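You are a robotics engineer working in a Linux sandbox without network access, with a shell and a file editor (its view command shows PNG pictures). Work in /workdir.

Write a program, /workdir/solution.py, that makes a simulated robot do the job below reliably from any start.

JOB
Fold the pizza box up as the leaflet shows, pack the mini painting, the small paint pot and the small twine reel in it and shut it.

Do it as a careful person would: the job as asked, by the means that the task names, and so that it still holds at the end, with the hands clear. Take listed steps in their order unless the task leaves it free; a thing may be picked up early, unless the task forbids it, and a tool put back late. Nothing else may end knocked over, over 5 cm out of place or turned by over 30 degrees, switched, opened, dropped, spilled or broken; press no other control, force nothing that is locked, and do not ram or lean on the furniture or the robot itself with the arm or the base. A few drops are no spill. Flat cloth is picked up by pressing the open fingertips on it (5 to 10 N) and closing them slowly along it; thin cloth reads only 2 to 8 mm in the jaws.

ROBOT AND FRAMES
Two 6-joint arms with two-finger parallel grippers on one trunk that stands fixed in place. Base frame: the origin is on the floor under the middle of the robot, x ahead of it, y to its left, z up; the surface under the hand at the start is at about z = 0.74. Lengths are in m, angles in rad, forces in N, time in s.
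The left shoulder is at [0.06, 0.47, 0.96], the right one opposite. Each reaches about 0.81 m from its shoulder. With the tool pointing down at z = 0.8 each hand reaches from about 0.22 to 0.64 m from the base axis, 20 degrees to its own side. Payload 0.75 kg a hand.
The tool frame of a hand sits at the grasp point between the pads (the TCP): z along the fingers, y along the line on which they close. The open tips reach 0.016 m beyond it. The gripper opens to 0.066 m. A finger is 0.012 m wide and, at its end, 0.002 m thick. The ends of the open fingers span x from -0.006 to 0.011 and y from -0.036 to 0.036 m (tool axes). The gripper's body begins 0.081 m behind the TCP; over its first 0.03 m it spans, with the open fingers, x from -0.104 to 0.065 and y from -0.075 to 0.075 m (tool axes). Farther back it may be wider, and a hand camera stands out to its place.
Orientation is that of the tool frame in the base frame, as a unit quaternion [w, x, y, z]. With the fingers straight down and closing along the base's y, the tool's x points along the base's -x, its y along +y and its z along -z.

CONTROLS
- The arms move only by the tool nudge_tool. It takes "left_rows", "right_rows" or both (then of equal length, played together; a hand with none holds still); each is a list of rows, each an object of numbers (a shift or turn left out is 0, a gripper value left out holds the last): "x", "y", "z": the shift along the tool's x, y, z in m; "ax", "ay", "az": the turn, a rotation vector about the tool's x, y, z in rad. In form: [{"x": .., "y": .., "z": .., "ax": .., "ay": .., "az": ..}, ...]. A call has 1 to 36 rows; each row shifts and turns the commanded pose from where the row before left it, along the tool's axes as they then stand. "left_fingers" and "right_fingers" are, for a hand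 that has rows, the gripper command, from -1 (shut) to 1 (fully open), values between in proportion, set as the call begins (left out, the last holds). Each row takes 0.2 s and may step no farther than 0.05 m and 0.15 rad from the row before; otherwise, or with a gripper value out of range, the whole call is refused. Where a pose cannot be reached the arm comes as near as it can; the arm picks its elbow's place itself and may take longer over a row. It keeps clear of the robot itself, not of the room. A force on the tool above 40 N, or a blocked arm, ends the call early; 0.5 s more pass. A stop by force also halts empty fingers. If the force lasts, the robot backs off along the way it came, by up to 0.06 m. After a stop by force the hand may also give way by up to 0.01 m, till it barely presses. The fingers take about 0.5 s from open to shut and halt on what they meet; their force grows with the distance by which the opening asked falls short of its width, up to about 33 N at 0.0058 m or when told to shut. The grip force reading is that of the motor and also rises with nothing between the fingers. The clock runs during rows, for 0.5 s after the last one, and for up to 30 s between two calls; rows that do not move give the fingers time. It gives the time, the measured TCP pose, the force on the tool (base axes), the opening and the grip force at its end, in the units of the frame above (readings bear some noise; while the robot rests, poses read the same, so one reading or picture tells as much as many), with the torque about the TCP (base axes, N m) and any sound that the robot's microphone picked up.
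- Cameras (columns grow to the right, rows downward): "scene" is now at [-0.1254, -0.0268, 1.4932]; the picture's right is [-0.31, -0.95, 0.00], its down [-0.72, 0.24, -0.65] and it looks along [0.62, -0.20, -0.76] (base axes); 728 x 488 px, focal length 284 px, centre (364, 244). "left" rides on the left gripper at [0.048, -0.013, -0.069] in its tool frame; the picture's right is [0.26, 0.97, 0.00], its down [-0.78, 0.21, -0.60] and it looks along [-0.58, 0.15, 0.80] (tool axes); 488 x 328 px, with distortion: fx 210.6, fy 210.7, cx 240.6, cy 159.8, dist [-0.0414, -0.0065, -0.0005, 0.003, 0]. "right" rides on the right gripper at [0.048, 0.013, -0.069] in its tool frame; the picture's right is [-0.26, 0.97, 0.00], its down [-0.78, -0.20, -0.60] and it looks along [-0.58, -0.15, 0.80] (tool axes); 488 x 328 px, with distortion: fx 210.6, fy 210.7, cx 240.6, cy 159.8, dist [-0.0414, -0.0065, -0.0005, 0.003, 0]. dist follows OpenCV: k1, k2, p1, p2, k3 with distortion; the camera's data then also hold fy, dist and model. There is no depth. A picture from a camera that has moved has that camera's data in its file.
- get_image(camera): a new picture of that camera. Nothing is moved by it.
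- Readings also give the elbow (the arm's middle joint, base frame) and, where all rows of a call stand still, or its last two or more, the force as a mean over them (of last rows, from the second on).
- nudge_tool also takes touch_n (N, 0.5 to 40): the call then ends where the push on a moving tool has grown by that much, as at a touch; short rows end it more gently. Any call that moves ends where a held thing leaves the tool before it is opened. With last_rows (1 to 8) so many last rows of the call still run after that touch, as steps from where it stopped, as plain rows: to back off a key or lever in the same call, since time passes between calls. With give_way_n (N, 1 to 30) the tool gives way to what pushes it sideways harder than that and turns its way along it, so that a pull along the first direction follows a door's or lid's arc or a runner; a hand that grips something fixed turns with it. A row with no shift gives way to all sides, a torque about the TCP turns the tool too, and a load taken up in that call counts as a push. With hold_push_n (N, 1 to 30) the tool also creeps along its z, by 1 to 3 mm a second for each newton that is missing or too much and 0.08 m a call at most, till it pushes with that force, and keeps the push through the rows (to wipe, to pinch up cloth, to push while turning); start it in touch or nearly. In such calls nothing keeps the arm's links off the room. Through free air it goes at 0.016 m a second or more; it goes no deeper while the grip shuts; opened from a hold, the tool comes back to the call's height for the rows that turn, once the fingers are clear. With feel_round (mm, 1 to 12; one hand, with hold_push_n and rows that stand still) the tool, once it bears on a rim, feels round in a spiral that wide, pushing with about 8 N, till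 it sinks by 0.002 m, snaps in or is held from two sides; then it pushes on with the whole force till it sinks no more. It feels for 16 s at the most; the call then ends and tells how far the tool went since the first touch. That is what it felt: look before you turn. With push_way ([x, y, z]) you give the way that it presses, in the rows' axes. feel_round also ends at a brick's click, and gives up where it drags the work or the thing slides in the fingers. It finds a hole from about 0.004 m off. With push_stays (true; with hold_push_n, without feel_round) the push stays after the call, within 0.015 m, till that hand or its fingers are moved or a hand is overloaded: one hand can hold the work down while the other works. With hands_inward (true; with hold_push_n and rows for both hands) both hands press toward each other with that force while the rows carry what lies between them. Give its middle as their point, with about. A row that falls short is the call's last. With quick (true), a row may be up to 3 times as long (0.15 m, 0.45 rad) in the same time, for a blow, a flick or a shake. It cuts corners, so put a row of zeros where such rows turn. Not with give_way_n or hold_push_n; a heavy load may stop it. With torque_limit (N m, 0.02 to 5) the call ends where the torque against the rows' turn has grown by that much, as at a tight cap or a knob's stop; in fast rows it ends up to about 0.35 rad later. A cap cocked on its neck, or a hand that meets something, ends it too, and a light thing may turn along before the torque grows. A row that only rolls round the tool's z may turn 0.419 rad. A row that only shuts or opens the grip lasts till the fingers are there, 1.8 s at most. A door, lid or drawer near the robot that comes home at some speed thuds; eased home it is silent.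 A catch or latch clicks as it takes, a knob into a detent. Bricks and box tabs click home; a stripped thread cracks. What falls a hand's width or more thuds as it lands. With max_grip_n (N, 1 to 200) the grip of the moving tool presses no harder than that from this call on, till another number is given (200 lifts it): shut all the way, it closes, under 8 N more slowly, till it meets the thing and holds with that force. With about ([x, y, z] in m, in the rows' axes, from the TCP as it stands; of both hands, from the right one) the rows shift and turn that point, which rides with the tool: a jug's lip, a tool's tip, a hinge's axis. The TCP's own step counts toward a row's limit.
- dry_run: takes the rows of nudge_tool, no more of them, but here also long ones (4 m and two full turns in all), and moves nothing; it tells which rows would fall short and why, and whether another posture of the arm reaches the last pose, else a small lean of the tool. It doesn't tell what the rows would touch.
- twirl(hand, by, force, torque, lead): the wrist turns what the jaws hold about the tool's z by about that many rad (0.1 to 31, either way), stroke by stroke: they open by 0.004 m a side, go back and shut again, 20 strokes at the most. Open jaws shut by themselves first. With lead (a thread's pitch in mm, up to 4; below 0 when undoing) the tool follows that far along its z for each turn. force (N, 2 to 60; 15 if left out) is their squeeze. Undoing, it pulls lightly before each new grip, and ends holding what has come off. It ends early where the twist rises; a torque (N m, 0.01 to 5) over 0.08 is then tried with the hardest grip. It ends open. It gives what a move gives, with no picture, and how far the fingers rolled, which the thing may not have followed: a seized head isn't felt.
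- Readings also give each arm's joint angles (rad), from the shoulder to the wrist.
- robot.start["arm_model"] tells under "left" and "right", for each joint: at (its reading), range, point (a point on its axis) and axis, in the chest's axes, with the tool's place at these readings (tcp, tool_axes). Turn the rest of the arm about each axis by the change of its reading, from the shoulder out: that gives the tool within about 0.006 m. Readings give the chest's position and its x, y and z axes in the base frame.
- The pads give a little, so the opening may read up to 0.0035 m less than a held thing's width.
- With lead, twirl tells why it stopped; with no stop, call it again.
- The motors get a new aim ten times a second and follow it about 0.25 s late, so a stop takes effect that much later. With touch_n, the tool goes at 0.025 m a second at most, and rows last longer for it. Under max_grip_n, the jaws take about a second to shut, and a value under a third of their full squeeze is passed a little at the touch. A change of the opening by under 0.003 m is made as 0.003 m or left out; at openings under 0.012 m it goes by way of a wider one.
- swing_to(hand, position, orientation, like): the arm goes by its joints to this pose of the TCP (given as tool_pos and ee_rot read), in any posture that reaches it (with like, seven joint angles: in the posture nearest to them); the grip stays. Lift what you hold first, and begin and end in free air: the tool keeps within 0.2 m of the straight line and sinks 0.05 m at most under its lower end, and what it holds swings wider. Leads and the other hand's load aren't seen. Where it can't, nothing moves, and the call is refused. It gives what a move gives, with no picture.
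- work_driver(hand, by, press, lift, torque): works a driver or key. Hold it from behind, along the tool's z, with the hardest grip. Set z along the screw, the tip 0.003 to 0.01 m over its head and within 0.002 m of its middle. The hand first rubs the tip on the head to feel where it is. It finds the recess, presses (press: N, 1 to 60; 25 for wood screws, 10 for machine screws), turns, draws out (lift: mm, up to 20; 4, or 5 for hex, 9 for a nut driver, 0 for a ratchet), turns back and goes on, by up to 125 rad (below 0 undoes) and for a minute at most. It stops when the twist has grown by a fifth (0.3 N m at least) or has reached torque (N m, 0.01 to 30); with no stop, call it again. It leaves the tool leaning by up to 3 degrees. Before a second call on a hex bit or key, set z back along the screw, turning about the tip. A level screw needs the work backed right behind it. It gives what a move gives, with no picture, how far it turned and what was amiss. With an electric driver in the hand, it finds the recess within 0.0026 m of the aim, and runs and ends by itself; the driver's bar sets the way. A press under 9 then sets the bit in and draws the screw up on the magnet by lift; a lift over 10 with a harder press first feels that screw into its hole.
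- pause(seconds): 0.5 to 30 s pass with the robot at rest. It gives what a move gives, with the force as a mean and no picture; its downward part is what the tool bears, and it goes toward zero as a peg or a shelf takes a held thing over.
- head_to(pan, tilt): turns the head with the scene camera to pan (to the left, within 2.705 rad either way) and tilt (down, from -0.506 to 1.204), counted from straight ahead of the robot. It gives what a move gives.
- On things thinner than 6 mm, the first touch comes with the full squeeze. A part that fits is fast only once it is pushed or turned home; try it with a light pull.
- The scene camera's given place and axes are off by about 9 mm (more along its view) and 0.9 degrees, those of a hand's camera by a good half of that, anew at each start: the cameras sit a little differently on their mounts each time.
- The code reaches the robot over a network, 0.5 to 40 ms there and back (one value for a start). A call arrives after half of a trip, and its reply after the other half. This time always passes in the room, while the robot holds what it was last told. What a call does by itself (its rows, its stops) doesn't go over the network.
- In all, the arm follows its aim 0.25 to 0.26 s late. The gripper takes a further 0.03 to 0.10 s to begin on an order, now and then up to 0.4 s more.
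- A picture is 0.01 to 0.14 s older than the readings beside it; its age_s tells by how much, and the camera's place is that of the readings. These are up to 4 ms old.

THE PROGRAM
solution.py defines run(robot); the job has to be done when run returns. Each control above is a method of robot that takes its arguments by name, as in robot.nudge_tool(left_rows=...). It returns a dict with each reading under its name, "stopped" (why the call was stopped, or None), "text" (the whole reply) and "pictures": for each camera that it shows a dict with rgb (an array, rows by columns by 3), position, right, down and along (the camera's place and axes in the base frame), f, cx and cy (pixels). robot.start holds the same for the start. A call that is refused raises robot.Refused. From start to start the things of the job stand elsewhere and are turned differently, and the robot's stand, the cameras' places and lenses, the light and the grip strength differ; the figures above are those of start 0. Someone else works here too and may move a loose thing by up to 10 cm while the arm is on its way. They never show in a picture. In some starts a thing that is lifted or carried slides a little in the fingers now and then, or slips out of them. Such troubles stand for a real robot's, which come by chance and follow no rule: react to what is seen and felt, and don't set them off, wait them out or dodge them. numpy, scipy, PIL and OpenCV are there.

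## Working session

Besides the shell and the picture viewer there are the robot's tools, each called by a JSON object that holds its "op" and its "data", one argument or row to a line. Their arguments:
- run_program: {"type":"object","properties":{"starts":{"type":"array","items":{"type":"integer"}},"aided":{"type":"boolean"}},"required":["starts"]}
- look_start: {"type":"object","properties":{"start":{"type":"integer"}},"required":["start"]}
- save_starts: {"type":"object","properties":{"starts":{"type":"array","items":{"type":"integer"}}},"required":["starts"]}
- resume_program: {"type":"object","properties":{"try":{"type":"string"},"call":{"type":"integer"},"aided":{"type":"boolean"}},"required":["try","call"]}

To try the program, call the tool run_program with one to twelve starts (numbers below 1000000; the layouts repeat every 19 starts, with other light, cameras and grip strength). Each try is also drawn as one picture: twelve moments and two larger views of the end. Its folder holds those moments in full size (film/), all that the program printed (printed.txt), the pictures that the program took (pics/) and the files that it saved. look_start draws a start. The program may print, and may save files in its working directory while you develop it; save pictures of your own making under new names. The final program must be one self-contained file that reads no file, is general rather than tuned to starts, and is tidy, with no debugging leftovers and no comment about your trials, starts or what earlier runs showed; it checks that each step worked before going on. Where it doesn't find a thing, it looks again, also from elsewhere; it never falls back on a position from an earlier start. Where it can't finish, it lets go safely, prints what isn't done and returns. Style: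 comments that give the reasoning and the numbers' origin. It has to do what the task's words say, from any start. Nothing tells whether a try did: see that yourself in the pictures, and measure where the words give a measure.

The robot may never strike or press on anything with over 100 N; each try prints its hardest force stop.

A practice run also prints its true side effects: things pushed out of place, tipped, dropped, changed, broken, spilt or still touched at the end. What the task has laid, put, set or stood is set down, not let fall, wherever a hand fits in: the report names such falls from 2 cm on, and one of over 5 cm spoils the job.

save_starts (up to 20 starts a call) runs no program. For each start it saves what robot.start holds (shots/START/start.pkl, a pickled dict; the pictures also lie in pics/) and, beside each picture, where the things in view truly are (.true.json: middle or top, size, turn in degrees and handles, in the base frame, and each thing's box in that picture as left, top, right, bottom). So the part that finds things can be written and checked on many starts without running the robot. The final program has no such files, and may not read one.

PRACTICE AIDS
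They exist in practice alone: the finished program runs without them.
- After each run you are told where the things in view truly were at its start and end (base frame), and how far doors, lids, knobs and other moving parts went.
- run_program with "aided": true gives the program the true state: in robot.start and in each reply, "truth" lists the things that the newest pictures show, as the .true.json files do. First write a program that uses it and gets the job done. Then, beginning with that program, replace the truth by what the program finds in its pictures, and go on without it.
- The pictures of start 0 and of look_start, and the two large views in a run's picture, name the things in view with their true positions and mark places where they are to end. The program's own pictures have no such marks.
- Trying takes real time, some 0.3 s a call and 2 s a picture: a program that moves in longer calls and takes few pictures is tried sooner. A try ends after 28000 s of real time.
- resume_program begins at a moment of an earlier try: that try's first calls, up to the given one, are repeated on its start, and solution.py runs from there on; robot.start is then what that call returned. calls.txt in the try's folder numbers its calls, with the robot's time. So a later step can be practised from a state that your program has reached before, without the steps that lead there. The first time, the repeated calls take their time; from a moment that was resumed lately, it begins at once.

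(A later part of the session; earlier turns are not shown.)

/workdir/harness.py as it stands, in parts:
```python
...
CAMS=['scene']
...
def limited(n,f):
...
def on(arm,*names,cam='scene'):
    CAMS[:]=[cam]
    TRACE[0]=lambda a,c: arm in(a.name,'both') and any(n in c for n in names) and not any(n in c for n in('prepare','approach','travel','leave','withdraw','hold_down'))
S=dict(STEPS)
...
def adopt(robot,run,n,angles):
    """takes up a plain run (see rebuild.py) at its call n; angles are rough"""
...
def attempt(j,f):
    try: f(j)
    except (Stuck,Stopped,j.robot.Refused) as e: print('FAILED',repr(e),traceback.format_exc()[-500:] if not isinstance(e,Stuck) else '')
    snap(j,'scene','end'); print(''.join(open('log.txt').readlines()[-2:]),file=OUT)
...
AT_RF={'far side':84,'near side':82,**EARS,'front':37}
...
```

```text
Done after 429 s: the far back ear
Done after 488 s: the far front ear
Done after 545 s: the near front ear
Done after 572 s: the front wall
Done after 641 s: the inner wall
Done after 759 s: the far wing
Done after 920 s: the near wing
Done after 1021 s: the flap
Done after 1113 s: the back wall
Done after 1220 s: the packing
Done after 1307 s: shutting the lid
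The box is folded, packed and shut.

start 1168: the program ran to its end; ended at 1792 s after 1373 calls; force stops 5, the hardest at 44 N; side effects: none; picture: runs/153_start1168/film.png
truly, at the start (base frame, m): pizza box middle [0.257, -0.064, 0.741], turned -174.0 degrees; mini painting middle [0.389, 0.245, 0.752], turned 104.0 degrees; pizza box inside top [0.257, -0.066, 0.743], turned -174.0 degrees; small paint pot middle [0.477, 0.267, 0.754], turned 104.0 degrees; small twine reel middle [0.552, 0.286, 0.754], turned 104.0 degrees; pizza box left side middle [0.372, -0.052, 0.741], turned to 0.0 degrees (shut 90.0, open 0.0); pizza box left front ear middle [0.358, 0.07, 0.741], turned to -0.0 degrees (shut 90.0, open 0.0); pizza box front wall middle [0.244, 0.056, 0.741], turned to -0.0 degrees (shut 90.0, open 0.0); pizza box wall top middle [0.241, 0.083, 0.741], turned to -0.0 degrees (shut 90.0, open 0.0); pizza box left back ear middle [0.385, -0.171, 0.741], turned to 0.0 degrees (shut 90.0, open 0.0); pizza box inner wall middle [0.238, 0.11, 0.741], turned to 0.0 degrees (shut 90.0, open 0.0); pizza box back wall middle [0.27, -0.184, 0.741], turned to -0.0 degrees (shut 90.0, open 0.0); kit tray middle [0.467, 0.264, 0.745], turned 104.0 degrees; box leaflet middle [0.621, -0.154, 0.873], turned -95.0 degrees; pizza box left lid wing middle [0.389, -0.291, 0.741], turned to 0.0 degrees (shut 90.0, open 0.0); yellow t-shirt middle [0.465, 0.505, 0.762], its own corners (two of the hem, then the upper outer ends) [[0.515, 0.529, 0.743], [0.461, 0.499, 0.742], [0.432, 0.567, 0.741], [0.509, 0.39, 0.741]], the middle of its top edge [0.419, 0.47, 0.742], 22% lying open
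truly, at the end (base frame, m): pizza box middle [0.399, -0.05, 0.741], turned 170.0 degrees; mini painting middle [0.389, 0.245, 0.752], turned 104.0 degrees; pizza box inside top [0.399, -0.051, 0.743], turned 170.0 degrees; small paint pot middle [0.477, 0.267, 0.754], turned 104.0 degrees; small twine reel middle [0.552, 0.286, 0.754], turned 104.0 degrees; yellow t-shirt middle [0.465, 0.505, 0.762], its own corners (two of the hem, then the upper outer ends) [[0.515, 0.529, 0.743], [0.461, 0.499, 0.742], [0.432, 0.567, 0.741], [0.509, 0.39, 0.741]], the middle of its top edge [0.419, 0.47, 0.742], 22% lying open; pizza box lid flap middle [0.34, -0.392, 0.742], turned to 0.0 degrees (shut 90.0, open 0.0); pizza box right lid wing middle [0.254, -0.268, 0.742], turned to 0.1 degrees (shut 90.0, open 0.0); pizza box lid middle [0.359, -0.283, 0.741], turned to -0.0 degrees (shut 90.0, open 0.0); kit tray middle [0.467, 0.264, 0.745], turned 104.0 degrees; pizza box left lid wing middle [0.462, -0.304, 0.742], turned to 0.0 degrees (shut 90.0, open 0.0)
truly, parts that move: pizza box left side turns from 90 (shut) to 0 (open) degrees: 0 at the start, 0 to 149 on the way, 85.9 at the end; pizza box left front ear turns from 90 (shut) to 0 (open) degrees: -0 at the start, -30.1 to 166.9 on the way, 88.7 at the end; pizza box front wall turns from 90 (shut) to 0 (open) degrees: -0 at the start, -0.6 to 91.8 on the way, 51.5 at the end; pizza box wall top turns from 90 (shut) to 0 (open) degrees: -0 at the start, -0.2 to 61.4 on the way, 19.7 at the end; pizza box left back ear turns from 90 (shut) to 0 (open) degrees: 0 at the start, -30.6 to 172 on the way, 91.8 at the end; pizza box inner wall turns from 90 (shut) to 0 (open) degrees: 0 at the start, -0.1 to 129.4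 on the way, 76.7 at the end; pizza box back wall turns from 90 (shut) to 0 (open) degrees: -0 at the start, -0.3 to 0.7 on the way, 0 at the end; pizza box left lid wing turns from 90 (shut) to 0 (open) degrees: 0 at the start, 0 to 0.1 on the way, 0 at the end
Done after 90 s: finding the blank
Done after 216 s: the far side wall
Done after 391 s: the near side wall
Done after 434 s: the near back ear
Done after 499 s: the far back ear
Done after 558 s: the far front ear
Done after 616 s: the near front ear
Done after 644 s: the front wall
Trouble with the inner wall: the inner wall does not click home
Trouble with the inner wall: the inner wall does not click home
Trouble with the inner wall: the inner wall does not click home
Not done: the inner wall, the far wing, the near wing, the flap, the back wall, the packing, shutting the lid

start 1169: the program ran to its end; ended at 1338 s after 942 calls; force stops 1, the hardest at 44 N; side effects: none; picture: runs/153_start1169/film.png
truly, at the start (base frame, m): pizza box middle [0.386, -0.138, 0.741], turned 179.0 degrees; mini painting middle [0.401, 0.235, 0.752], turned 72.0 degrees; pizza box inside top [0.386, -0.139, 0.743], turned 179.0 degrees; small paint pot middle [0.487, 0.207, 0.754], turned 72.0 degrees; small twine reel middle [0.561, 0.183, 0.754], turned 72.0 degrees; pizza box front wall middle [0.388, -0.017, 0.741], turned to -0.0 degrees (shut 90.0, open 0.0); pizza box right front ear middle [0.272, -0.013, 0.741], turned to -0.0 degrees (shut 90.0, open 0.0); pizza box wall top middle [0.388, 0.01, 0.741], turned to -0.0 degrees (shut 90.0, open 0.0); pizza box right side middle [0.27, -0.135, 0.741], turned to 0.0 degrees (shut 90.0, open 0.0); pizza box inner wall middle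 [0.389, 0.037, 0.741], turned to 0.0 degrees (shut 90.0, open 0.0); pizza box left front ear middle [0.503, -0.017, 0.741], turned to -0.0 degrees (shut 90.0, open 0.0); pizza box left side middle [0.501, -0.14, 0.741], turned to 0.0 degrees (shut 90.0, open 0.0); pizza box back wall middle [0.383, -0.258, 0.741], turned to -0.0 degrees (shut 90.0, open 0.0); pizza box right back ear middle [0.268, -0.256, 0.741], turned to 0.0 degrees (shut 90.0, open 0.0); pizza box left back ear middle [0.499, -0.26, 0.741], turned to 0.0 degrees (shut 90.0, open 0.0); kit tray middle [0.477, 0.21, 0.745], turned 72.0 degrees
truly, at the end (base frame, m): pizza box middle [0.326, -0.083, 0.741], turned -180.0 degrees; mini painting middle [0.297, -0.119, 0.751], turned -1.0 degrees; pizza box inside top [0.326, -0.085, 0.743], turned -180.0 degrees; small paint pot middle [0.364, -0.113, 0.753], turned 27.0 degrees; small twine reel middle [0.335, -0.037, 0.753], turned 26.0 degrees; yellow t-shirt middle [0.565, 0.455, 0.762], its own corners (two of the hem, then the upper outer ends) [[0.616, 0.478, 0.743], [0.561, 0.449, 0.742], [0.533, 0.517, 0.741], [0.609, 0.34, 0.741]], the middle of its top edge [0.52, 0.42, 0.742], 22% lying open
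truly, parts that move: pizza box front wall turns from 90 (shut) to 0 (open) degrees: -0 at the start, -1.5 to 90.7 on the way, 89.5 at the end; pizza box right front ear turns from 90 (shut) to 0 (open) degrees: -0 at the start, -61.2 to 167.1 on the way, 89.6 at the end; pizza box wall top turns from 90 (shut) to 0 (open) degrees: -0 at the start, -0.2 to 97.6 on the way, 81.5 at the end; pizza box right side turns from 90 (shut) to 0 (open) degrees: 0 at the start, 0 to 157.5 on the way, 91.1 at the end; pizza box inner wall turns from 90 (shut) to 0 (open) degrees: 0 at the start, -0.1 to 110 on the way, 97.7 at the end; pizza box left front ear turns from 90 (shut) to 0 (open) degrees: -0 at the start, -45.2 to 164.5 on the way, 89.6 at the end; pizza box left side turns from 90 (shut) to 0 (open) degrees: 0 at the start, 0 to 152.7 on the way, 89.5 at the end; pizza box back wall turns from 90 (shut) to 0 (open) degrees: -0 at the start, -0.6 to 90.7 on the way, 88 at the end
Done after 91 s: finding the blank
Done after 212 s: the far side wall
Done after 346 s: the near side wall
Done after 407 s: the near back ear
Done after 443 s: the far back ear
Done after 505 s: the far front ear
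Done after 566 s: the near front ear
Done after 594 s: the front wall
Done after 723 s: the inner wall
Done after 840 s: the far wing
Done after 958 s: the near wing
Done after 1028 s: the flap
Done after 1148 s: the back wall
Done after 1250 s: the packing
Done after 1338 s: shutting the lid
The box is folded, packed and shut.

start 1171: the program ran to its end; ended at 1345 s after 939 calls; force stops 5, the hardest at 48 N; side effects: none; picture: runs/153_start1171/film.png
truly, at the start (base frame, m): pizza box middle [0.368, -0.109, 0.741], turned 165.0 degrees; mini painting middle [0.455, 0.193, 0.752], turned -92.0 degrees; pizza box inside top [0.367, -0.11, 0.743], turned 165.0 degrees; small paint pot middle [0.365, 0.197, 0.754], turned -92.0 degrees; small twine reel middle [0.288, 0.199, 0.754], turned -92.0 degrees; kit tray middle [0.375, 0.196, 0.745], turned -92.0 degrees; pizza box inner wall middle [0.412, 0.06, 0.741], turned to 0.0 degrees (shut 90.0, open 0.0); pizza box right side middle [0.256, -0.079, 0.741], turned to 0.0 degrees (shut 90.0, open 0.0); yellow t-shirt middle [0.515, 0.455, 0.762], its own corners (two of the hem, then the upper outer ends) [[0.566, 0.478, 0.743], [0.511, 0.449, 0.742], [0.483, 0.517, 0.741], [0.559, 0.34, 0.741]], the middle of its top edge [0.47, 0.42, 0.742], 22% lying open; pizza box wall top middle [0.406, 0.034, 0.741], turned to -0.0 degrees (shut 90.0, open 0.0); pizza box right front ear middle [0.287, 0.039, 0.741], turned to -0.0 degrees (shut 90.0, open 0.0); pizza box right back ear middle [0.226, -0.196, 0.741], turned to 0.0 degrees (shut 90.0, open 0.0); pizza box front wall middle [0.399, 0.008, 0.741], turned to -0.0 degrees (shut 90.0, open 0.0); pizza box back wall middle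 [0.337, -0.226, 0.741], turned to -0.0 degrees (shut 90.0, open 0.0); pizza box left side middle [0.48, -0.138, 0.741], turned to 0.0 degrees (shut 90.0, open 0.0); pizza box left front ear middle [0.511, -0.02, 0.741], turned to -0.0 degrees (shut 90.0, open 0.0)
truly, at the end (base frame, m): pizza box middle [0.351, -0.126, 0.741], turned 172.0 degrees; mini painting middle [0.316, -0.154, 0.751], turned 169.0 degrees; pizza box inside top [0.351, -0.128, 0.743], turned 172.0 degrees; small paint pot middle [0.386, -0.153, 0.753], turned -28.0 degrees; small twine reel middle [0.364, -0.081, 0.753], turned 35.0 degrees; yellow t-shirt middle [0.515, 0.455, 0.762], its own corners (two of the hem, then the upper outer ends) [[0.566, 0.478, 0.743], [0.511, 0.449, 0.742], [0.483, 0.517, 0.741], [0.559, 0.34, 0.741]], the middle of its top edge [0.47, 0.42, 0.742], 22% lying open; kit tray middle [0.375, 0.196, 0.745], turned -92.0 degrees; pizza box back wall middle [0.337, -0.223, 0.766], turned to 87.5 degrees (shut 90.0, open 0.0); pizza box right back ear middle [0.274, -0.21, 0.766], turned to 89.5 degrees (shut 90.0, open 0.0); pizza box left back ear middle [0.402, -0.228, 0.766], turned to 89.7 degrees (shut 90.0, open 0.0)
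truly, parts that move: pizza box inner wall turns from 90 (shut) to 0 (open) degrees: 0 at the start, 0 to 109.5 on the way, 98.6 at the end; pizza box right side turns from 90 (shut) to 0 (open) degrees: 0 at the start, 0 to 148.7 on the way, 89.6 at the end; pizza box wall top turns from 90 (shut) to 0 (open) degrees: -0 at the start, -0.2 to 97.3 on the way, 80.4 at the end; pizza box right front ear turns from 90 (shut) to 0 (open) degrees: -0 at the start, -35.7 to 167.2 on the way, 89.6 at the end; pizza box right back ear turns from 90 (shut) to 0 (open) degrees: 0 at the start, -35.6 to 172 on the way, 89.5 at the end; pizza box front wall turns from 90 (shut) to 0 (open) degrees: -0 at the start, -1.9 to 91 on the way, 89.5 at the end; pizza box back wall turns from 90 (shut) to 0 (open) degrees: -0 at the start, -0.4 to 90.6 on the way, 87.5 at the end; pizza box left side turns from 90 (shut) to 0 (open) degrees: 0 at the start, 0 to 148.3 on the way, 89.6 at the end
Done after 90 s: finding the blank
Done after 185 s: the far side wall
Done after 375 s: the near side wall
Done after 419 s: the near back ear
Done after 455 s: the far back ear
Done after 516 s: the far front ear
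Done after 580 s: the near front ear
Done after 640 s: the front wall
Done after 706 s: the inner wall
Done after 822 s: the far wing
Done after 952 s: the near wing
Done after 1038 s: the flap
Done after 1130 s: the back wall
Done after 1259 s: the packing
Done after 1345 s: shutting the lid
The box is folded, packed and shut.

start 1172: the program ran to its end; ended at 1324 s after 909 calls; force stops 5, the hardest at 48 N; side effects: none; picture: runs/153_start1172/film.png
truly, at the start (base frame, m): pizza box middle [0.385, -0.135, 0.741], turned 176.0 degrees; mini painting middle [0.361, 0.185, 0.752], turned 99.0 degrees; pizza box inside top [0.385, -0.137, 0.743], turned 176.0 degrees; small paint pot middle [0.45, 0.2, 0.754], turned 99.0 degrees; small twine reel middle [0.527, 0.213, 0.754], turned 99.0 degrees; kit tray middle [0.44, 0.198, 0.745], turned 99.0 degrees; pizza box inner wall middle [0.397, 0.04, 0.741], turned to 0.0 degrees (shut 90.0, open 0.0); pizza box wall top middle [0.395, 0.013, 0.741], turned to -0.0 degrees (shut 90.0, open 0.0); pizza box front wall middle [0.393, -0.014, 0.741], turned to -0.0 degrees (shut 90.0, open 0.0); pizza box right front ear middle [0.278, -0.005, 0.741], turned to -0.0 degrees (shut 90.0, open 0.0); pizza box left front ear middle [0.509, -0.02, 0.741], turned to -0.0 degrees (shut 90.0, open 0.0); pizza box right side middle [0.27, -0.127, 0.741], turned to 0.0 degrees (shut 90.0, open 0.0); pizza box right back ear middle [0.262, -0.247, 0.741], turned to 0.0 degrees (shut 90.0, open 0.0); yellow t-shirt middle [0.515, 0.455, 0.762], its own corners (two of the hem, then the upper outer ends) [[0.566, 0.478, 0.743], [0.511, 0.449, 0.742], [0.483, 0.517, 0.741], [0.559, 0.34, 0.741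]], the middle of its top edge [0.47, 0.42, 0.742], 22% lying open; pizza box back wall middle [0.377, -0.255, 0.741], turned to -0.0 degrees (shut 90.0, open 0.0); pizza box left side middle [0.501, -0.143, 0.741], turned to 0.0 degrees (shut 90.0, open 0.0)
truly, at the end (base frame, m): pizza box middle [0.347, -0.129, 0.741], turned 169.0 degrees; mini painting middle [0.308, -0.156, 0.751], turned 169.0 degrees; pizza box inside top [0.347, -0.131, 0.743], turned 169.0 degrees; small paint pot middle [0.376, -0.161, 0.753], turned 30.0 degrees; small twine reel middle [0.365, -0.088, 0.753], turned 15.0 degrees; yellow t-shirt middle [0.515, 0.455, 0.762], its own corners (two of the hem, then the upper outer ends) [[0.566, 0.478, 0.743], [0.511, 0.449, 0.742], [0.483, 0.517, 0.741], [0.559, 0.34, 0.741]], the middle of its top edge [0.47, 0.42, 0.742], 22% lying open; pizza box back wall middle [0.328, -0.225, 0.766], turned to 87.7 degrees (shut 90.0, open 0.0); pizza box left back ear middle [0.393, -0.233, 0.766], turned to 89.9 degrees (shut 90.0, open 0.0); pizza box right back ear middle [0.266, -0.208, 0.766], turned to 89.6 degrees (shut 90.0, open 0.0); kit tray middle [0.44, 0.198, 0.745], turned 99.0 degrees
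truly, parts that move: pizza box inner wall turns from 90 (shut) to 0 (open) degrees: 0 at the start, 0 to 110.3 on the way, 97.3 at the end; pizza box wall top turns from 90 (shut) to 0 (open) degrees: -0 at the start, -0.2 to 97.5 on the way, 81.8 at the end; pizza box front wall turns from 90 (shut) to 0 (open) degrees: -0 at the start, -0.1 to 90.8 on the way, 89.5 at the end; pizza box right front ear turns from 90 (shut) to 0 (open) degrees: -0 at the start, -23.6 to 165.4 on the way, 89.6 at the end; pizza box left front ear turns from 90 (shut) to 0 (open) degrees: -0 at the start, -32.2 to 166.1 on the way, 89.6 at the end; pizza box right side turns from 90 (shut) to 0 (open) degrees: 0 at the start, 0 to 145.7 on the way, 89.6 at the end; pizza box right back ear turns from 90 (shut) to 0 (open) degrees: 0 at the start, -23.5 to 172 on the way, 89.6 at the end; pizza box back wall turns from 90 (shut) to 0 (open) degrees: -0 at the start, -0.4 to 90.6 on the way, 87.7 at the end
Done after 94 s: finding the blank
Done after 194 s: the far side wall
Done after 351 s: the near side wall
Done after 412 s: the near back ear
Done after 448 s: the far back ear
Done after 510 s: the far front ear
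Done after 570 s: the near front ear
Done after 599 s: the front wall
Done after 670 s: the inner wall
Done after 791 s: the far wing
Done after 929 s: the near wing
Done after 1018 s: the flap
Done after 1113 s: the back wall
Done after 1236 s: the packing
Done after 1324 s: shutting the lid
The box is folded, packed and shut.

start 1174: the program ran to its end; ended at 1447 s after 1057 calls; force stops 11, the hardest at 44 N; side effects: none; picture: runs/153_start1174/film.png
truly, at the start (base frame, m): pizza box middle [0.299, -0.081, 0.741], turned -169.0 degrees; mini painting middle [0.3, 0.265, 0.752], turned 92.0 degrees; pizza box inside top [0.299, -0.083, 0.743], turned -169.0 degrees; small paint pot middle [0.39, 0.268, 0.754], turned 92.0 degrees; small twine reel middle [0.468, 0.27, 0.754], turned 92.0 degrees; kit tray middle [0.38, 0.267, 0.745], turned 92.0 degrees; yellow t-shirt middle [0.465, 0.505, 0.762], its own corners (two of the hem, then the upper outer ends) [[0.515, 0.529, 0.743], [0.461, 0.499, 0.742], [0.432, 0.567, 0.741], [0.509, 0.39, 0.741]], the middle of its top edge [0.419, 0.47, 0.742], 22% lying open; pizza box left side middle [0.412, -0.059, 0.741], turned to 0.0 degrees (shut 90.0, open 0.0); pizza box front wall middle [0.276, 0.037, 0.741], turned to -0.0 degrees (shut 90.0, open 0.0); pizza box back wall middle [0.321, -0.2, 0.741], turned to -0.0 degrees (shut 90.0, open 0.0); pizza box left front ear middle [0.389, 0.061, 0.741], turned to -0.0 degrees (shut 90.0, open 0.0); pizza box left back ear middle [0.435, -0.177, 0.741], turned to 0.0 degrees (shut 90.0, open 0.0); box leaflet middle [0.583, -0.112, 0.873], turned -89.0 degrees; pizza box wall top middle [0.271, 0.064, 0.741], turned to -0.0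 degrees (shut 90.0, open 0.0); pizza box right side middle [0.185, -0.103, 0.741], turned to 0.0 degrees (shut 90.0, open 0.0); pizza box inner wall middle [0.265, 0.091, 0.741], turned to 0.0 degrees (shut 90.0, open 0.0)
truly, at the end (base frame, m): pizza box middle [0.335, -0.06, 0.741], turned 176.0 degrees; mini painting middle [0.3, -0.095, 0.751], turned 175.0 degrees; pizza box inside top [0.335, -0.062, 0.743], turned 176.0 degrees; small paint pot middle [0.373, -0.088, 0.753], turned 13.0 degrees; small twine reel middle [0.345, -0.014, 0.753], turned 103.0 degrees; yellow t-shirt middle [0.465, 0.505, 0.762], its own corners (two of the hem, then the upper outer ends) [[0.515, 0.529, 0.743], [0.461, 0.499, 0.742], [0.432, 0.567, 0.741], [0.509, 0.39, 0.741]], the middle of its top edge [0.419, 0.47, 0.742], 22% lying open; kit tray middle [0.38, 0.267, 0.745], turned 92.0 degrees
truly, parts that move: pizza box left side turns from 90 (shut) to 0 (open) degrees: 0 at the start, 0 to 150.2 on the way, 89.6 at the end; pizza box front wall turns from 90 (shut) to 0 (open) degrees: -0 at the start, -0.1 to 90.8 on the way, 89.5 at the end; pizza box back wall turns from 90 (shut) to 0 (open) degrees: -0 at the start, -0.6 to 90.6 on the way, 87.5 at the end; pizza box left front ear turns from 90 (shut) to 0 (open) degrees: -0 at the start, -34.8 to 165.6 on the way, 89.6 at the end; pizza box left back ear turns from 90 (shut) to 0 (open) degrees: 0 at the start, -35.3 to 172 on the way, 89.7 at the end; pizza box wall top turns from 90 (shut) to 0 (open) degrees: -0 at the start, -0.2 to 97.3 on the way, 81.9 at the end; pizza box right side turns from 90 (shut) to 0 (open) degrees: 0 at the start, 0 to 145.3 on the way, 89.6 at the end; pizza box inner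 wall turns from 90 (shut) to 0 (open) degrees: 0 at the start, -0.1 to 109.5 on the way, 97.3 at the end
Done after 93 s: finding the blank
Done after 250 s: the far side wall
Done after 506 s: the near side wall
Done after 560 s: the near back ear
Done after 616 s: the far back ear
Done after 675 s: the far front ear
Done after 732 s: the near front ear
Done after 780 s: the front wall
Done after 842 s: the inner wall
Done after 961 s: the far wing
Done after 1117 s: the near wing
Done after 1180 s: the flap
Done after 1272 s: the back wall
Done after 1382 s: the packing
Done after 1447 s: shutting the lid
The box is folded, packed and shut.

start 1176: the program ran to its end; ended at 1254 s after 895 calls; force stops 3, the hardest at 40 N; side effects: none; picture: runs/153_start1176/film.png
truly, at the start (base frame, m): pizza box middle [0.311, -0.056, 0.741], turned 167.0 degrees; mini painting middle [0.482, 0.256, 0.752], turned -97.0 degrees; pizza box inside top [0.311, -0.058, 0.743], turned 167.0 degrees; small paint pot middle [0.393, 0.267, 0.754], turned -97.0 degrees; small twine reel middle [0.315, 0.277, 0.754], turned -97.0 degrees; kit tray middle [0.403, 0.266, 0.745], turned -97.0 degrees; yellow t-shirt middle [0.515, 0.505, 0.762], its own corners (two of the hem, then the upper outer ends) [[0.566, 0.528, 0.743], [0.511, 0.499, 0.742], [0.483, 0.567, 0.741], [0.559, 0.39, 0.741]], the middle of its top edge [0.47, 0.47, 0.742], 22% lying open; pizza box right side middle [0.198, -0.031, 0.741], turned to 0.0 degrees (shut 90.0, open 0.0); pizza box front wall middle [0.338, 0.061, 0.741], turned to -0.0 degrees (shut 90.0, open 0.0); pizza box wall top middle [0.344, 0.088, 0.741], turned to -0.0 degrees (shut 90.0, open 0.0);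 pizza box back wall middle [0.284, -0.174, 0.741], turned to -0.0 degrees (shut 90.0, open 0.0); pizza box right front ear middle [0.225, 0.088, 0.741], turned to -0.0 degrees (shut 90.0, open 0.0); pizza box left side middle [0.424, -0.082, 0.741], turned to 0.0 degrees (shut 90.0, open 0.0); pizza box right back ear middle [0.172, -0.148, 0.741], turned to 0.0 degrees (shut 90.0, open 0.0); pizza box inner wall middle [0.349, 0.114, 0.741], turned to 0.0 degrees (shut 90.0, open 0.0); pizza box left front ear middle [0.451, 0.038, 0.741], turned to -0.0 degrees (shut 90.0, open 0.0)
truly, at the end (base frame, m): pizza box middle [0.331, -0.034, 0.741], turned 169.0 degrees; mini painting middle [0.295, -0.061, 0.751], turned 168.0 degrees; pizza box inside top [0.331, -0.036, 0.743], turned 169.0 degrees; small paint pot middle [0.365, -0.066, 0.753], turned 13.0 degrees; small twine reel middle [0.351, 0.011, 0.753], turned 10.0 degrees; yellow t-shirt middle [0.515, 0.505, 0.762], its own corners (two of the hem, then the upper outer ends) [[0.566, 0.528, 0.743], [0.511, 0.499, 0.742], [0.483, 0.567, 0.741], [0.559, 0.39, 0.741]], the middle of its top edge [0.47, 0.47, 0.742], 22% lying open; kit tray middle [0.403, 0.266, 0.745], turned -97.0 degrees
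truly, parts that move: pizza box right side turns from 90 (shut) to 0 (open) degrees: 0 at the start, 0 to 146.4 on the way, 89.5 at the end; pizza box front wall turns from 90 (shut) to 0 (open) degrees: -0 at the start, -0.1 to 90.6 on the way, 89.5 at the end; pizza box wall top turns from 90 (shut) to 0 (open) degrees: -0 at the start, -0.2 to 97.5 on the way, 81.3 at the end; pizza box back wall turns from 90 (shut) to 0 (open) degrees: -0 at the start, -0.3 to 90.6 on the way, 88.6 at the end; pizza box right front ear turns from 90 (shut) to 0 (open) degrees: -0 at the start, -27.4 to 164.6 on the way, 89.6 at the end; pizza box left side turns from 90 (shut) to 0 (open) degrees: 0 at the start, 0 to 149.9 on the way, 89.5 at the end; pizza box right back ear turns from 90 (shut) to 0 (open) degrees: 0 at the start, -27.4 to 172 on the way, 90.9 at the end; pizza box inner wall turns from 90 (shut) to 0 (open) degrees: 0 at the start, 0 to 109.8 on the way, 97.7 at the end
Done after 83 s: finding the blank
Done after 203 s: the far side wall
Done after 383 s: the near side wall
Done after 442 s: the near back ear
Done after 476 s: the far back ear
Done after 536 s: the far front ear
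Done after 601 s: the near front ear
Done after 629 s: the front wall
Done after 692 s: the inner wall
Done after 805 s: the far wing
Done after 917 s: the near wing
Done after 986 s: the flap
Done after 1084 s: the back wall
Done after 1191 s: the packing
Done after 1254 s: shutting the lid
The box is folded, packed and shut.

start 314159: the program ran to its end; ended at 1265 s after 893 calls; force stops 3, the hardest at 40 N; side effects: none; picture: runs/153_start314159/film.png
truly, at the start (base frame, m): pizza box middle [0.385, -0.135, 0.741], turned 176.0 degrees; mini painting middle [0.361, 0.185, 0.752], turned 99.0 degrees; pizza box inside top [0.385, -0.137, 0.743], turned 176.0 degrees; small paint pot middle [0.45, 0.2, 0.754], turned 99.0 degrees; small twine reel middle [0.527, 0.213, 0.754], turned 99.0 degrees; kit tray middle [0.44, 0.198, 0.745], turned 99.0 degrees; pizza box inner wall middle [0.397, 0.04, 0.741], turned to 0.0 degrees (shut 90.0, open 0.0); pizza box right side middle [0.27, -0.127, 0.741], turned to 0.0 degrees (shut 90.0, open 0.0); pizza box front wall middle [0.393, -0.014, 0.741], turned to -0.0 degrees (shut 90.0, open 0.0); pizza box right front ear middle [0.278, -0.005, 0.741], turned to -0.0 degrees (shut 90.0, open 0.0); pizza box wall top middle [0.395, 0.013, 0.741], turned to -0.0 degrees (shut 90.0, open 0.0); pizza box left side middle [0.501, -0.143, 0.741], turned to 0.0 degrees (shut 90.0, open 0.0); pizza box back wall middle [0.377, -0.255, 0.741], turned to -0.0 degrees (shut 90.0, open 0.0); pizza box left front ear middle [0.509, -0.02, 0.741], turned to -0.0 degrees (shut 90.0, open 0.0); pizza box right back ear middle [0.262, -0.247, 0.741], turned to 0.0 degrees (shut 90.0, open 0.0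); yellow t-shirt middle [0.515, 0.455, 0.762], its own corners (two of the hem, then the upper outer ends) [[0.566, 0.478, 0.743], [0.511, 0.449, 0.742], [0.483, 0.517, 0.741], [0.559, 0.34, 0.741]], the middle of its top edge [0.47, 0.42, 0.742], 22% lying open
truly, at the end (base frame, m): pizza box middle [0.347, -0.121, 0.741], turned 168.0 degrees; mini painting middle [0.312, -0.145, 0.751], turned 168.0 degrees; pizza box inside top [0.347, -0.123, 0.743], turned 168.0 degrees; small paint pot middle [0.376, -0.152, 0.753], turned 43.0 degrees; small twine reel middle [0.359, -0.083, 0.753], turned -3.0 degrees; yellow t-shirt middle [0.515, 0.455, 0.762], its own corners (two of the hem, then the upper outer ends) [[0.566, 0.478, 0.743], [0.511, 0.449, 0.742], [0.483, 0.517, 0.741], [0.559, 0.34, 0.741]], the middle of its top edge [0.47, 0.42, 0.742], 22% lying open; pizza box back wall middle [0.328, -0.217, 0.766], turned to 87.5 degrees (shut 90.0, open 0.0); pizza box left back ear middle [0.392, -0.226, 0.766], turned to 89.7 degrees (shut 90.0, open 0.0); pizza box right back ear middle [0.265, -0.2, 0.766], turned to 89.5 degrees (shut 90.0, open 0.0); kit tray middle [0.44, 0.198, 0.745], turned 99.0 degrees
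truly, parts that move: pizza box inner wall turns from 90 (shut) to 0 (open) degrees: 0 at the start, 0 to 108.6 on the way, 97 at the end; pizza box right side turns from 90 (shut) to 0 (open) degrees: 0 at the start, 0 to 146.7 on the way, 89.6 at the end; pizza box front wall turns from 90 (shut) to 0 (open) degrees: -0 at the start, -0.9 to 90.7 on the way, 89.5 at the end; pizza box right front ear turns from 90 (shut) to 0 (open) degrees: -0 at the start, -27.9 to 167.2 on the way, 89.6 at the end; pizza box wall top turns from 90 (shut) to 0 (open) degrees: -0 at the start, -0.2 to 96.8 on the way, 82.1 at the end; pizza box left side turns from 90 (shut) to 0 (open) degrees: 0 at the start, 0 to 151.9 on the way, 89.6 at the end; pizza box back wall turns from 90 (shut) to 0 (open) degrees: -0 at the start, -0.3 to 90.7 on the way, 87.5 at the end; pizza box left front ear turns from 90 (shut) to 0 (open) degrees: -0 at the start, -42.8 to 167 on the way, 89.6 at the end
Done after 85 s: finding the blank
Done after 182 s: the far side wall
Done after 336 s: the near side wall
Done after 396 s: the near back ear
Done after 432 s: the far back ear
Done after 492 s: the far front ear
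Done after 552 s: the near front ear
Done after 580 s: the front wall
Done after 649 s: the inner wall
Done after 764 s: the far wing
Done after 878 s: the near wing
Done after 965 s: the flap
Done after 1059 s: the back wall
Done after 1179 s: the packing
Done after 1265 s: shutting the lid
The box is folded, packed and shut.

start 271828: the program ran to its end; ended at 1356 s after 948 calls; force stops 5, the hardest at 40 N; side effects: none; picture: runs/153_start271828/film.png
truly, at the start (base frame, m): pizza box middle [0.323, -0.203, 0.741], turned -179.0 degrees; mini painting middle [0.564, 0.121, 0.752], turned -72.0 degrees; pizza box inside top [0.323, -0.205, 0.743], turned -179.0 degrees; small paint pot middle [0.478, 0.093, 0.754], turned -72.0 degrees; small twine reel middle [0.404, 0.069, 0.754], turned -72.0 degrees; pizza box left side middle [0.439, -0.201, 0.741], turned to 0.0 degrees (shut 90.0, open 0.0); pizza box back wall middle [0.326, -0.324, 0.741], turned to -0.0 degrees (shut 90.0, open 0.0); pizza box front wall middle [0.321, -0.082, 0.741], turned to -0.0 degrees (shut 90.0, open 0.0); pizza box left back ear middle [0.441, -0.321, 0.741], turned to 0.0 degrees (shut 90.0, open 0.0); pizza box right side middle [0.208, -0.205, 0.741], turned to 0.0 degrees (shut 90.0, open 0.0); pizza box left front ear middle [0.436, -0.078, 0.741], turned to -0.0 degrees (shut 90.0, open 0.0); pizza box wall top middle [0.32, -0.055, 0.741], turned to -0.0 degrees (shut 90.0, open 0.0); pizza box right back ear middle [0.21, -0.325, 0.741], turned to 0.0 degrees (shut 90.0, open 0.0); box leaflet middle [0.635, -0.231, 0.873], turned -93.0 degrees; pizza box inner wall middle [0.32, -0.028, 0.741], turned to 0.0 degrees (shut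 90.0, open 0.0); pizza box right front ear middle [0.205, -0.083, 0.741], turned to -0.0 degrees (shut 90.0, open 0.0)
truly, at the end (base frame, m): pizza box middle [0.303, -0.097, 0.741], turned 175.0 degrees; mini painting middle [0.268, -0.128, 0.751], turned 176.0 degrees; pizza box inside top [0.303, -0.099, 0.743], turned 175.0 degrees; small paint pot middle [0.334, -0.126, 0.753], turned 0.0 degrees; small twine reel middle [0.311, -0.052, 0.753], turned -91.0 degrees; yellow t-shirt middle [0.515, 0.355, 0.762], its own corners (two of the hem, then the upper outer ends) [[0.566, 0.378, 0.743], [0.511, 0.349, 0.742], [0.483, 0.417, 0.741], [0.559, 0.24, 0.741]], the middle of its top edge [0.47, 0.32, 0.742], 22% lying open; pizza box back wall middle [0.296, -0.195, 0.766], turned to 88.1 degrees (shut 90.0, open 0.0)
truly, parts that move: pizza box left side turns from 90 (shut) to 0 (open) degrees: 0 at the start, 0 to 149.3 on the way, 89.6 at the end; pizza box back wall turns from 90 (shut) to 0 (open) degrees: -0 at the start, -0.4 to 90.6 on the way, 88.1 at the end; pizza box front wall turns from 90 (shut) to 0 (open) degrees: -0 at the start, -0.9 to 90.8 on the way, 89.5 at the end; pizza box left back ear turns from 90 (shut) to 0 (open) degrees: 0 at the start, -30 to 172 on the way, 90.4 at the end; pizza box right side turns from 90 (shut) to 0 (open) degrees: 0 at the start, 0 to 154.1 on the way, 89.6 at the end; pizza box left front ear turns from 90 (shut) to 0 (open) degrees: -0 at the start, -29.5 to 166.8 on the way, 89.6 at the end; pizza box wall top turns from 90 (shut) to 0 (open) degrees: -0 at the start, -0.2 to 96.3 on the way, 81.9 at the end; pizza box right back ear turns from 90 (shut) to 0 (open) degrees: 0 at the start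, -48.3 to 172 on the way, 90.2 at the end
Done after 82 s: finding the blank
Done after 203 s: the far side wall
Done after 366 s: the near side wall
Done after 425 s: the near back ear
Done after 461 s: the far back ear
Done after 523 s: the far front ear
Done after 580 s: the near front ear
Done after 633 s: the front wall
Done after 699 s: the inner wall
Done after 840 s: the far wing
Done after 1011 s: the near wing
Done after 1094 s: the flap
Done after 1177 s: the back wall
Done after 1292 s: the packing
Done after 1356 s: shutting the lid
The box is folded, packed and shut.

start 602214: the program ran to its end; ended at 1315 s after 932 calls; force stops 4, the hardest at 46 N; side effects: none; picture: runs/153_start602214/film.png
truly, at the start (base frame, m): pizza box middle [0.257, -0.064, 0.741], turned -174.0 degrees; mini painting middle [0.389, 0.245, 0.752], turned 104.0 degrees; pizza box inside top [0.257, -0.066, 0.743], turned -174.0 degrees; small paint pot middle [0.477, 0.267, 0.754], turned 104.0 degrees; small twine reel middle [0.552, 0.286, 0.754], turned 104.0 degrees; pizza box left side middle [0.372, -0.052, 0.741], turned to 0.0 degrees (shut 90.0, open 0.0); pizza box front wall middle [0.244, 0.056, 0.741], turned to -0.0 degrees (shut 90.0, open 0.0); pizza box wall top middle [0.241, 0.083, 0.741], turned to -0.0 degrees (shut 90.0, open 0.0); pizza box left front ear middle [0.358, 0.07, 0.741], turned to -0.0 degrees (shut 90.0, open 0.0); pizza box right side middle [0.142, -0.077, 0.741], turned to 0.0 degrees (shut 90.0, open 0.0); pizza box inner wall middle [0.238, 0.11, 0.741], turned to 0.0 degrees (shut 90.0, open 0.0); pizza box back wall middle [0.27, -0.184, 0.741], turned to -0.0 degrees (shut 90.0, open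 0.0); pizza box left back ear middle [0.385, -0.171, 0.741], turned to 0.0 degrees (shut 90.0, open 0.0); pizza box right back ear middle [0.156, -0.197, 0.741], turned to 0.0 degrees (shut 90.0, open 0.0); kit tray middle [0.467, 0.264, 0.745], turned 104.0 degrees; pizza box lid middle [0.283, -0.299, 0.741], turned to 0.0 degrees (shut 90.0, open 0.0)
truly, at the end (base frame, m): pizza box middle [0.322, -0.088, 0.741], turned 175.0 degrees; mini painting middle [0.285, -0.118, 0.751], turned 175.0 degrees; pizza box inside top [0.322, -0.09, 0.743], turned 175.0 degrees; small paint pot middle [0.354, -0.118, 0.753], turned 26.0 degrees; small twine reel middle [0.336, -0.046, 0.753], turned 55.0 degrees; yellow t-shirt middle [0.465, 0.505, 0.762], its own corners (two of the hem, then the upper outer ends) [[0.515, 0.529, 0.743], [0.461, 0.499, 0.742], [0.432, 0.567, 0.741], [0.509, 0.39, 0.741]], the middle of its top edge [0.419, 0.47, 0.742], 22% lying open; kit tray middle [0.467, 0.264, 0.745], turned 104.0 degrees
truly, parts that move: pizza box left side turns from 90 (shut) to 0 (open) degrees: 0 at the start, 0 to 147.6 on the way, 89.5 at the end; pizza box front wall turns from 90 (shut) to 0 (open) degrees: -0 at the start, -0.1 to 92 on the way, 89.5 at the end; pizza box wall top turns from 90 (shut) to 0 (open) degrees: -0 at the start, -0.2 to 97 on the way, 79.9 at the end; pizza box left front ear turns from 90 (shut) to 0 (open) degrees: -0 at the start, -25.8 to 166.1 on the way, 89.6 at the end; pizza box right side turns from 90 (shut) to 0 (open) degrees: 0 at the start, 0 to 147 on the way, 89.5 at the end; pizza box inner wall turns from 90 (shut) to 0 (open) degrees: 0 at the start, -0.1 to 109.8 on the way, 99.1 at the end; pizza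 box back wall turns from 90 (shut) to 0 (open) degrees: -0 at the start, -0.3 to 90.6 on the way, 88.8 at the end; pizza box left back ear turns from 90 (shut) to 0 (open) degrees: 0 at the start, -26.2 to 172 on the way, 91.4 at the end
Done after 86 s: finding the blank
Done after 215 s: the far side wall
Done after 384 s: the near side wall
Done after 428 s: the near back ear
Done after 494 s: the far back ear
Done after 554 s: the far front ear
Done after 611 s: the near front ear
Done after 660 s: the front wall
Done after 726 s: the inner wall
Done after 840 s: the far wing
Done after 954 s: the near wing
Done after 1022 s: the flap
Done after 1116 s: the back wall
Done after 1228 s: the packing
Done after 1315 s: shutting the lid
The box is folded, packed and shut.
```

```bash
cd /workdir && cat strip.py | head -40; python3 rebuild.py 153_start1168; awk '$2>=640 && $2<=770' runs/153_start1168/calls.txt | awk '{printf "%s:%s:%s ",$1,$2,substr($4,1,1)}'; echo; ls runs/153_start1168/film
```

```text
"""strip.py run t0 t1 [cams]: montage of the program's pictures between two robot times"""
import sys,re,glob,json,cv2,numpy as np
from core import Camera
run,t0,t1=sys.argv[1],float(sys.argv[2]),float(sys.argv[3]); cams=sys.argv[4].split(',') if len(sys.argv)>4 else ['scene']
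cx,cy=[float(a) for a in sys.argv[5].split(',')] if len(sys.argv)>5 else (0.37,-0.1)
T={int(l.split()[0]):float(l.split()[1]) for l in open(f'runs/{run}/calls.txt')}
P=[]
G=[int(l.split()[0]) for l in open(f'runs/{run}/calls.txt') if 'get_image' in l]
F=[f for f in sorted(glob.glob(f'runs/{run}/pics/*.png'),key=lambda f:int(f.split('/')[-1].split('_')[0])) if int(f.split('/')[-1].split('_')[0])]
print(len(G),len(F))
for n,f in zip(G,F):
    c=f.split('/')[-1][:-4].split('_')[1]
    if c not in cams or not t0<=T.get(n,0)<=t1: continue
    im=cv2.imread(f); p=json.load(open(f[:-4]+'.json'))
    if c=='scene':
        q=Camera.of(p).project(np.array([cx,cy,0.81])); k=p['f']*0.33
        M=np.array([[k/244,0,q[0]-k],[0,k/244,q[1]-k*328/488]])
        im=cv2.warpAffine(im,M,(488,328),flags=cv2.INTER_CUBIC|cv2.WARP_INVERSE_MAP)
    else: im=im[::-1,::-1].copy()
    cv2.putText(im,'%d %s %.0fs'%(n,c,T[n]),(4,16),0,0.55,(0,0,255),2); P.append(im)
P=P[:16]; w=4 if len(P)>6 else 3; P+=[P[0]*0]*(-len(P)%w)
cv2.imwrite('tmp/s.png',np.vstack([np.hstack(P[i:i+w]) for i in range(0,len(P),w)]))
153_start1168 [ 0.26610715 -0.06368114  0.13312377] [array([ 0.039, -0.006,  0.009, -0.048,  0.002, -0.019]), array([ 0.04 ,  0.009, -0.014, -0.069, -0.065, -0.01 ])] [array([ 0.047 , -0.0126, -0.0699]), array([ 0.0479,  0.013 , -0.0685])]
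443:641.0:n 444:641.9:n 445:643.6:n 446:643.6:g 447:643.6:g 448:646.3:s 449:650.6:n 450:651.4:s 451:653.3:n 452:653.3:g 453:653.3:g 454:654.6:n 455:656.3:n 456:657.2:n 457:660.0:n 458:661.4:n 459:662.9:n 460:662.9:g 461:663.9:s 462:666.6:n 463:666.6:g 464:666.6:g 465:667.9:n 466:671.6:n 467:671.6:g 468:671.6:g 469:672.8:n 470:674.6:n 471:675.7:n 472:676.6:n 473:677.9:n 474:682.5:n 475:683.4:n 476:684.3:n 477:685.2:n 478:686.1:n 479:687.0:n 480:688.0:n 481:688.9:n 482:690.0:n 483:690.9:n 484:691.6:n 485:693.1:n 486:694.0:n 487:695.3:n 488:696.6:n 489:697.7:n 490:699.7:n 491:701.2:n 492:702.4:n 493:703.7:n 494:704.8:n 495:705.7:n 496:706.9:n 497:708.7:n 498:710.0:n 499:711.1:n 500:712.5:n 501:713.6:n 502:714.5:n 503:715.6:n 504:716.9:n 505:718.3:n 506:719.4:n 507:721.2:n 508:722.4:n 509:723.4:n 510:724.5:n 511:726.7:n 512:728.0:n 513:729.1:n 514:730.8:n 515:731.9:n 516:732.8:n 517:733.9:n 518:737.0:n 519:738.6:n 520:739.7:n 521:741.3:n 522:742.5:n 523:743.4:n 524:744.5:n 525:746.2:n 526:747.8:n 527:748.9:n 528:750.0:n 529:751.1:n 530:752.0:n 531:754.0:n 532:756.1:n 533:756.1:g 534:756.1:g 535:757.7:s 536:758.6:n 537:758.6:g 538:758.6:g 539:759.8:n 540:760.5:s 541:764.7:n 542:764.7:g 543:764.8:g 544:765.9:n 545:767.6:n 546:768.8:n 547:769.7:n 
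00_0s.png
01_584s.png
02_905s.png
03_1120s.png
04_1285s.png
05_1394s.png
06_1443s.png
07_1564s.png
08_1675s.png
09_1715s.png
10_1743s.png
11_1792s.png
```

```bash
cd /workdir && python3 strip.py 153_start1168 655 870 scene,left 0.38,-0.03 && python3 -c "
import cv2; i=cv2.imread('tmp/s.png'); cv2.imwrite('tmp/s.png',cv2.resize(i,None,fx=0.8,fy=0.8,interpolation=cv2.INTER_AREA))"
```

```text
232 232
```

View /workdir/tmp/s.png

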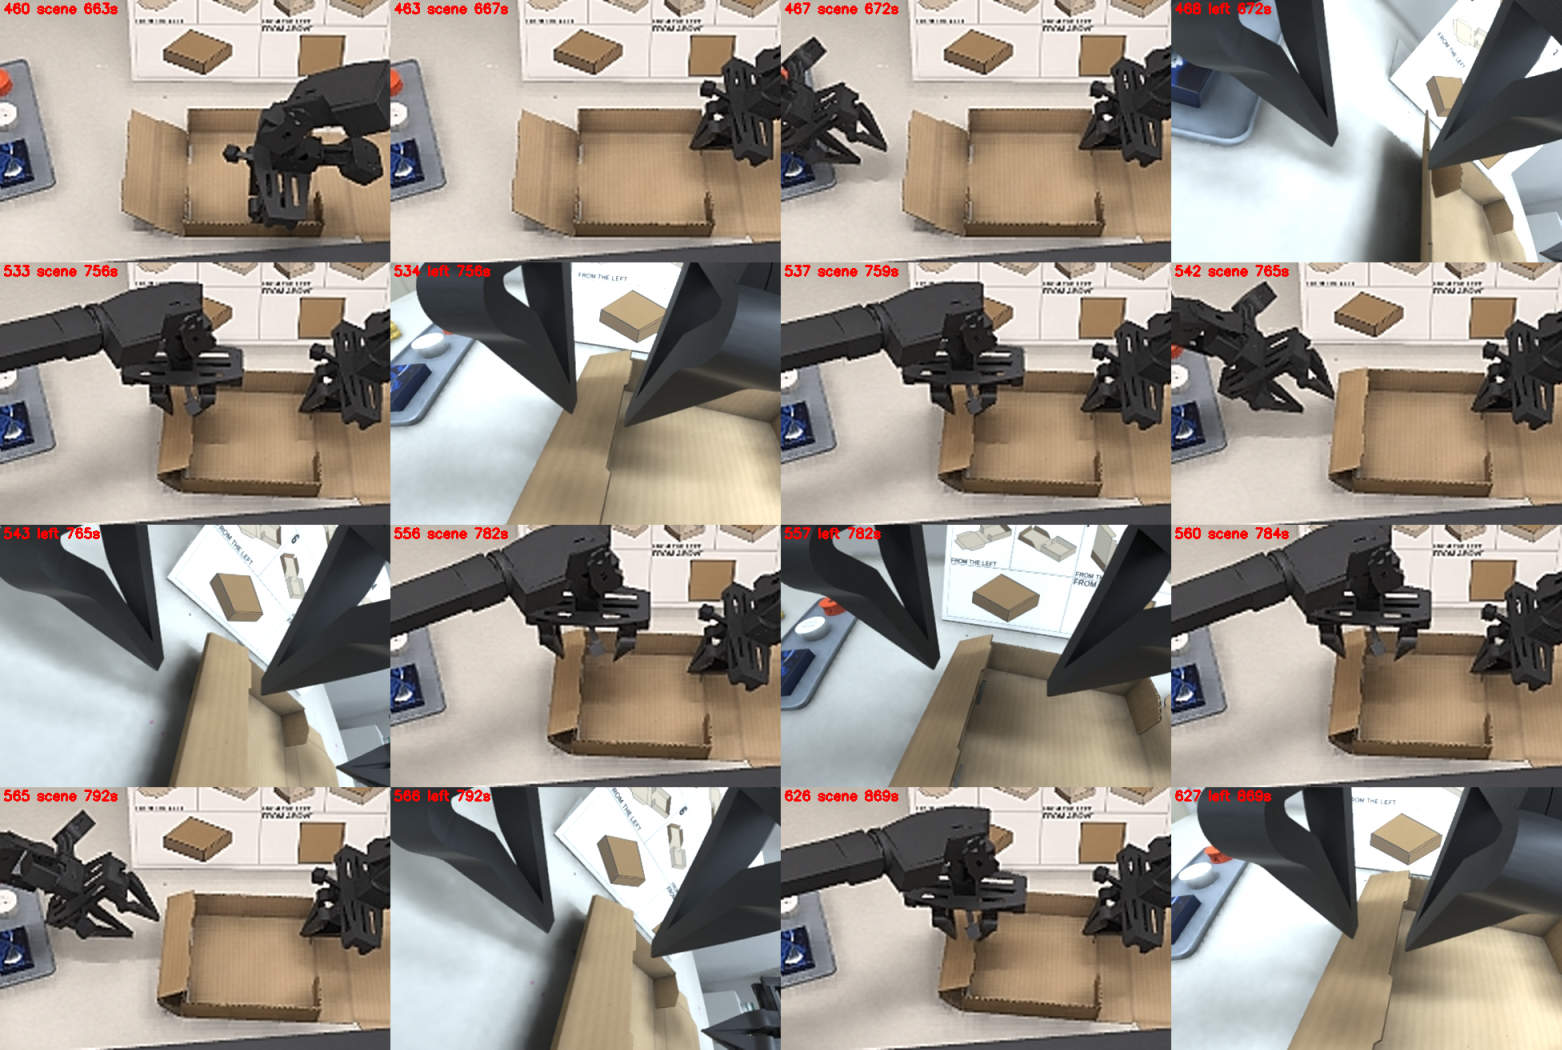

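```bash
cd /workdir && cat > solution.py <<'E'
import sys; sys.path.insert(0,'/workdir')
from harness import *
def run(robot):
    j=adopt(robot,'153_start1168',460,AT_RF)
    on('left','roll_front','click_home',cam='scene')
    CAMS[:]=['hand','scene']
    attempt(j,limited(1,S['roll']))
E
```

```text
(no output)
```

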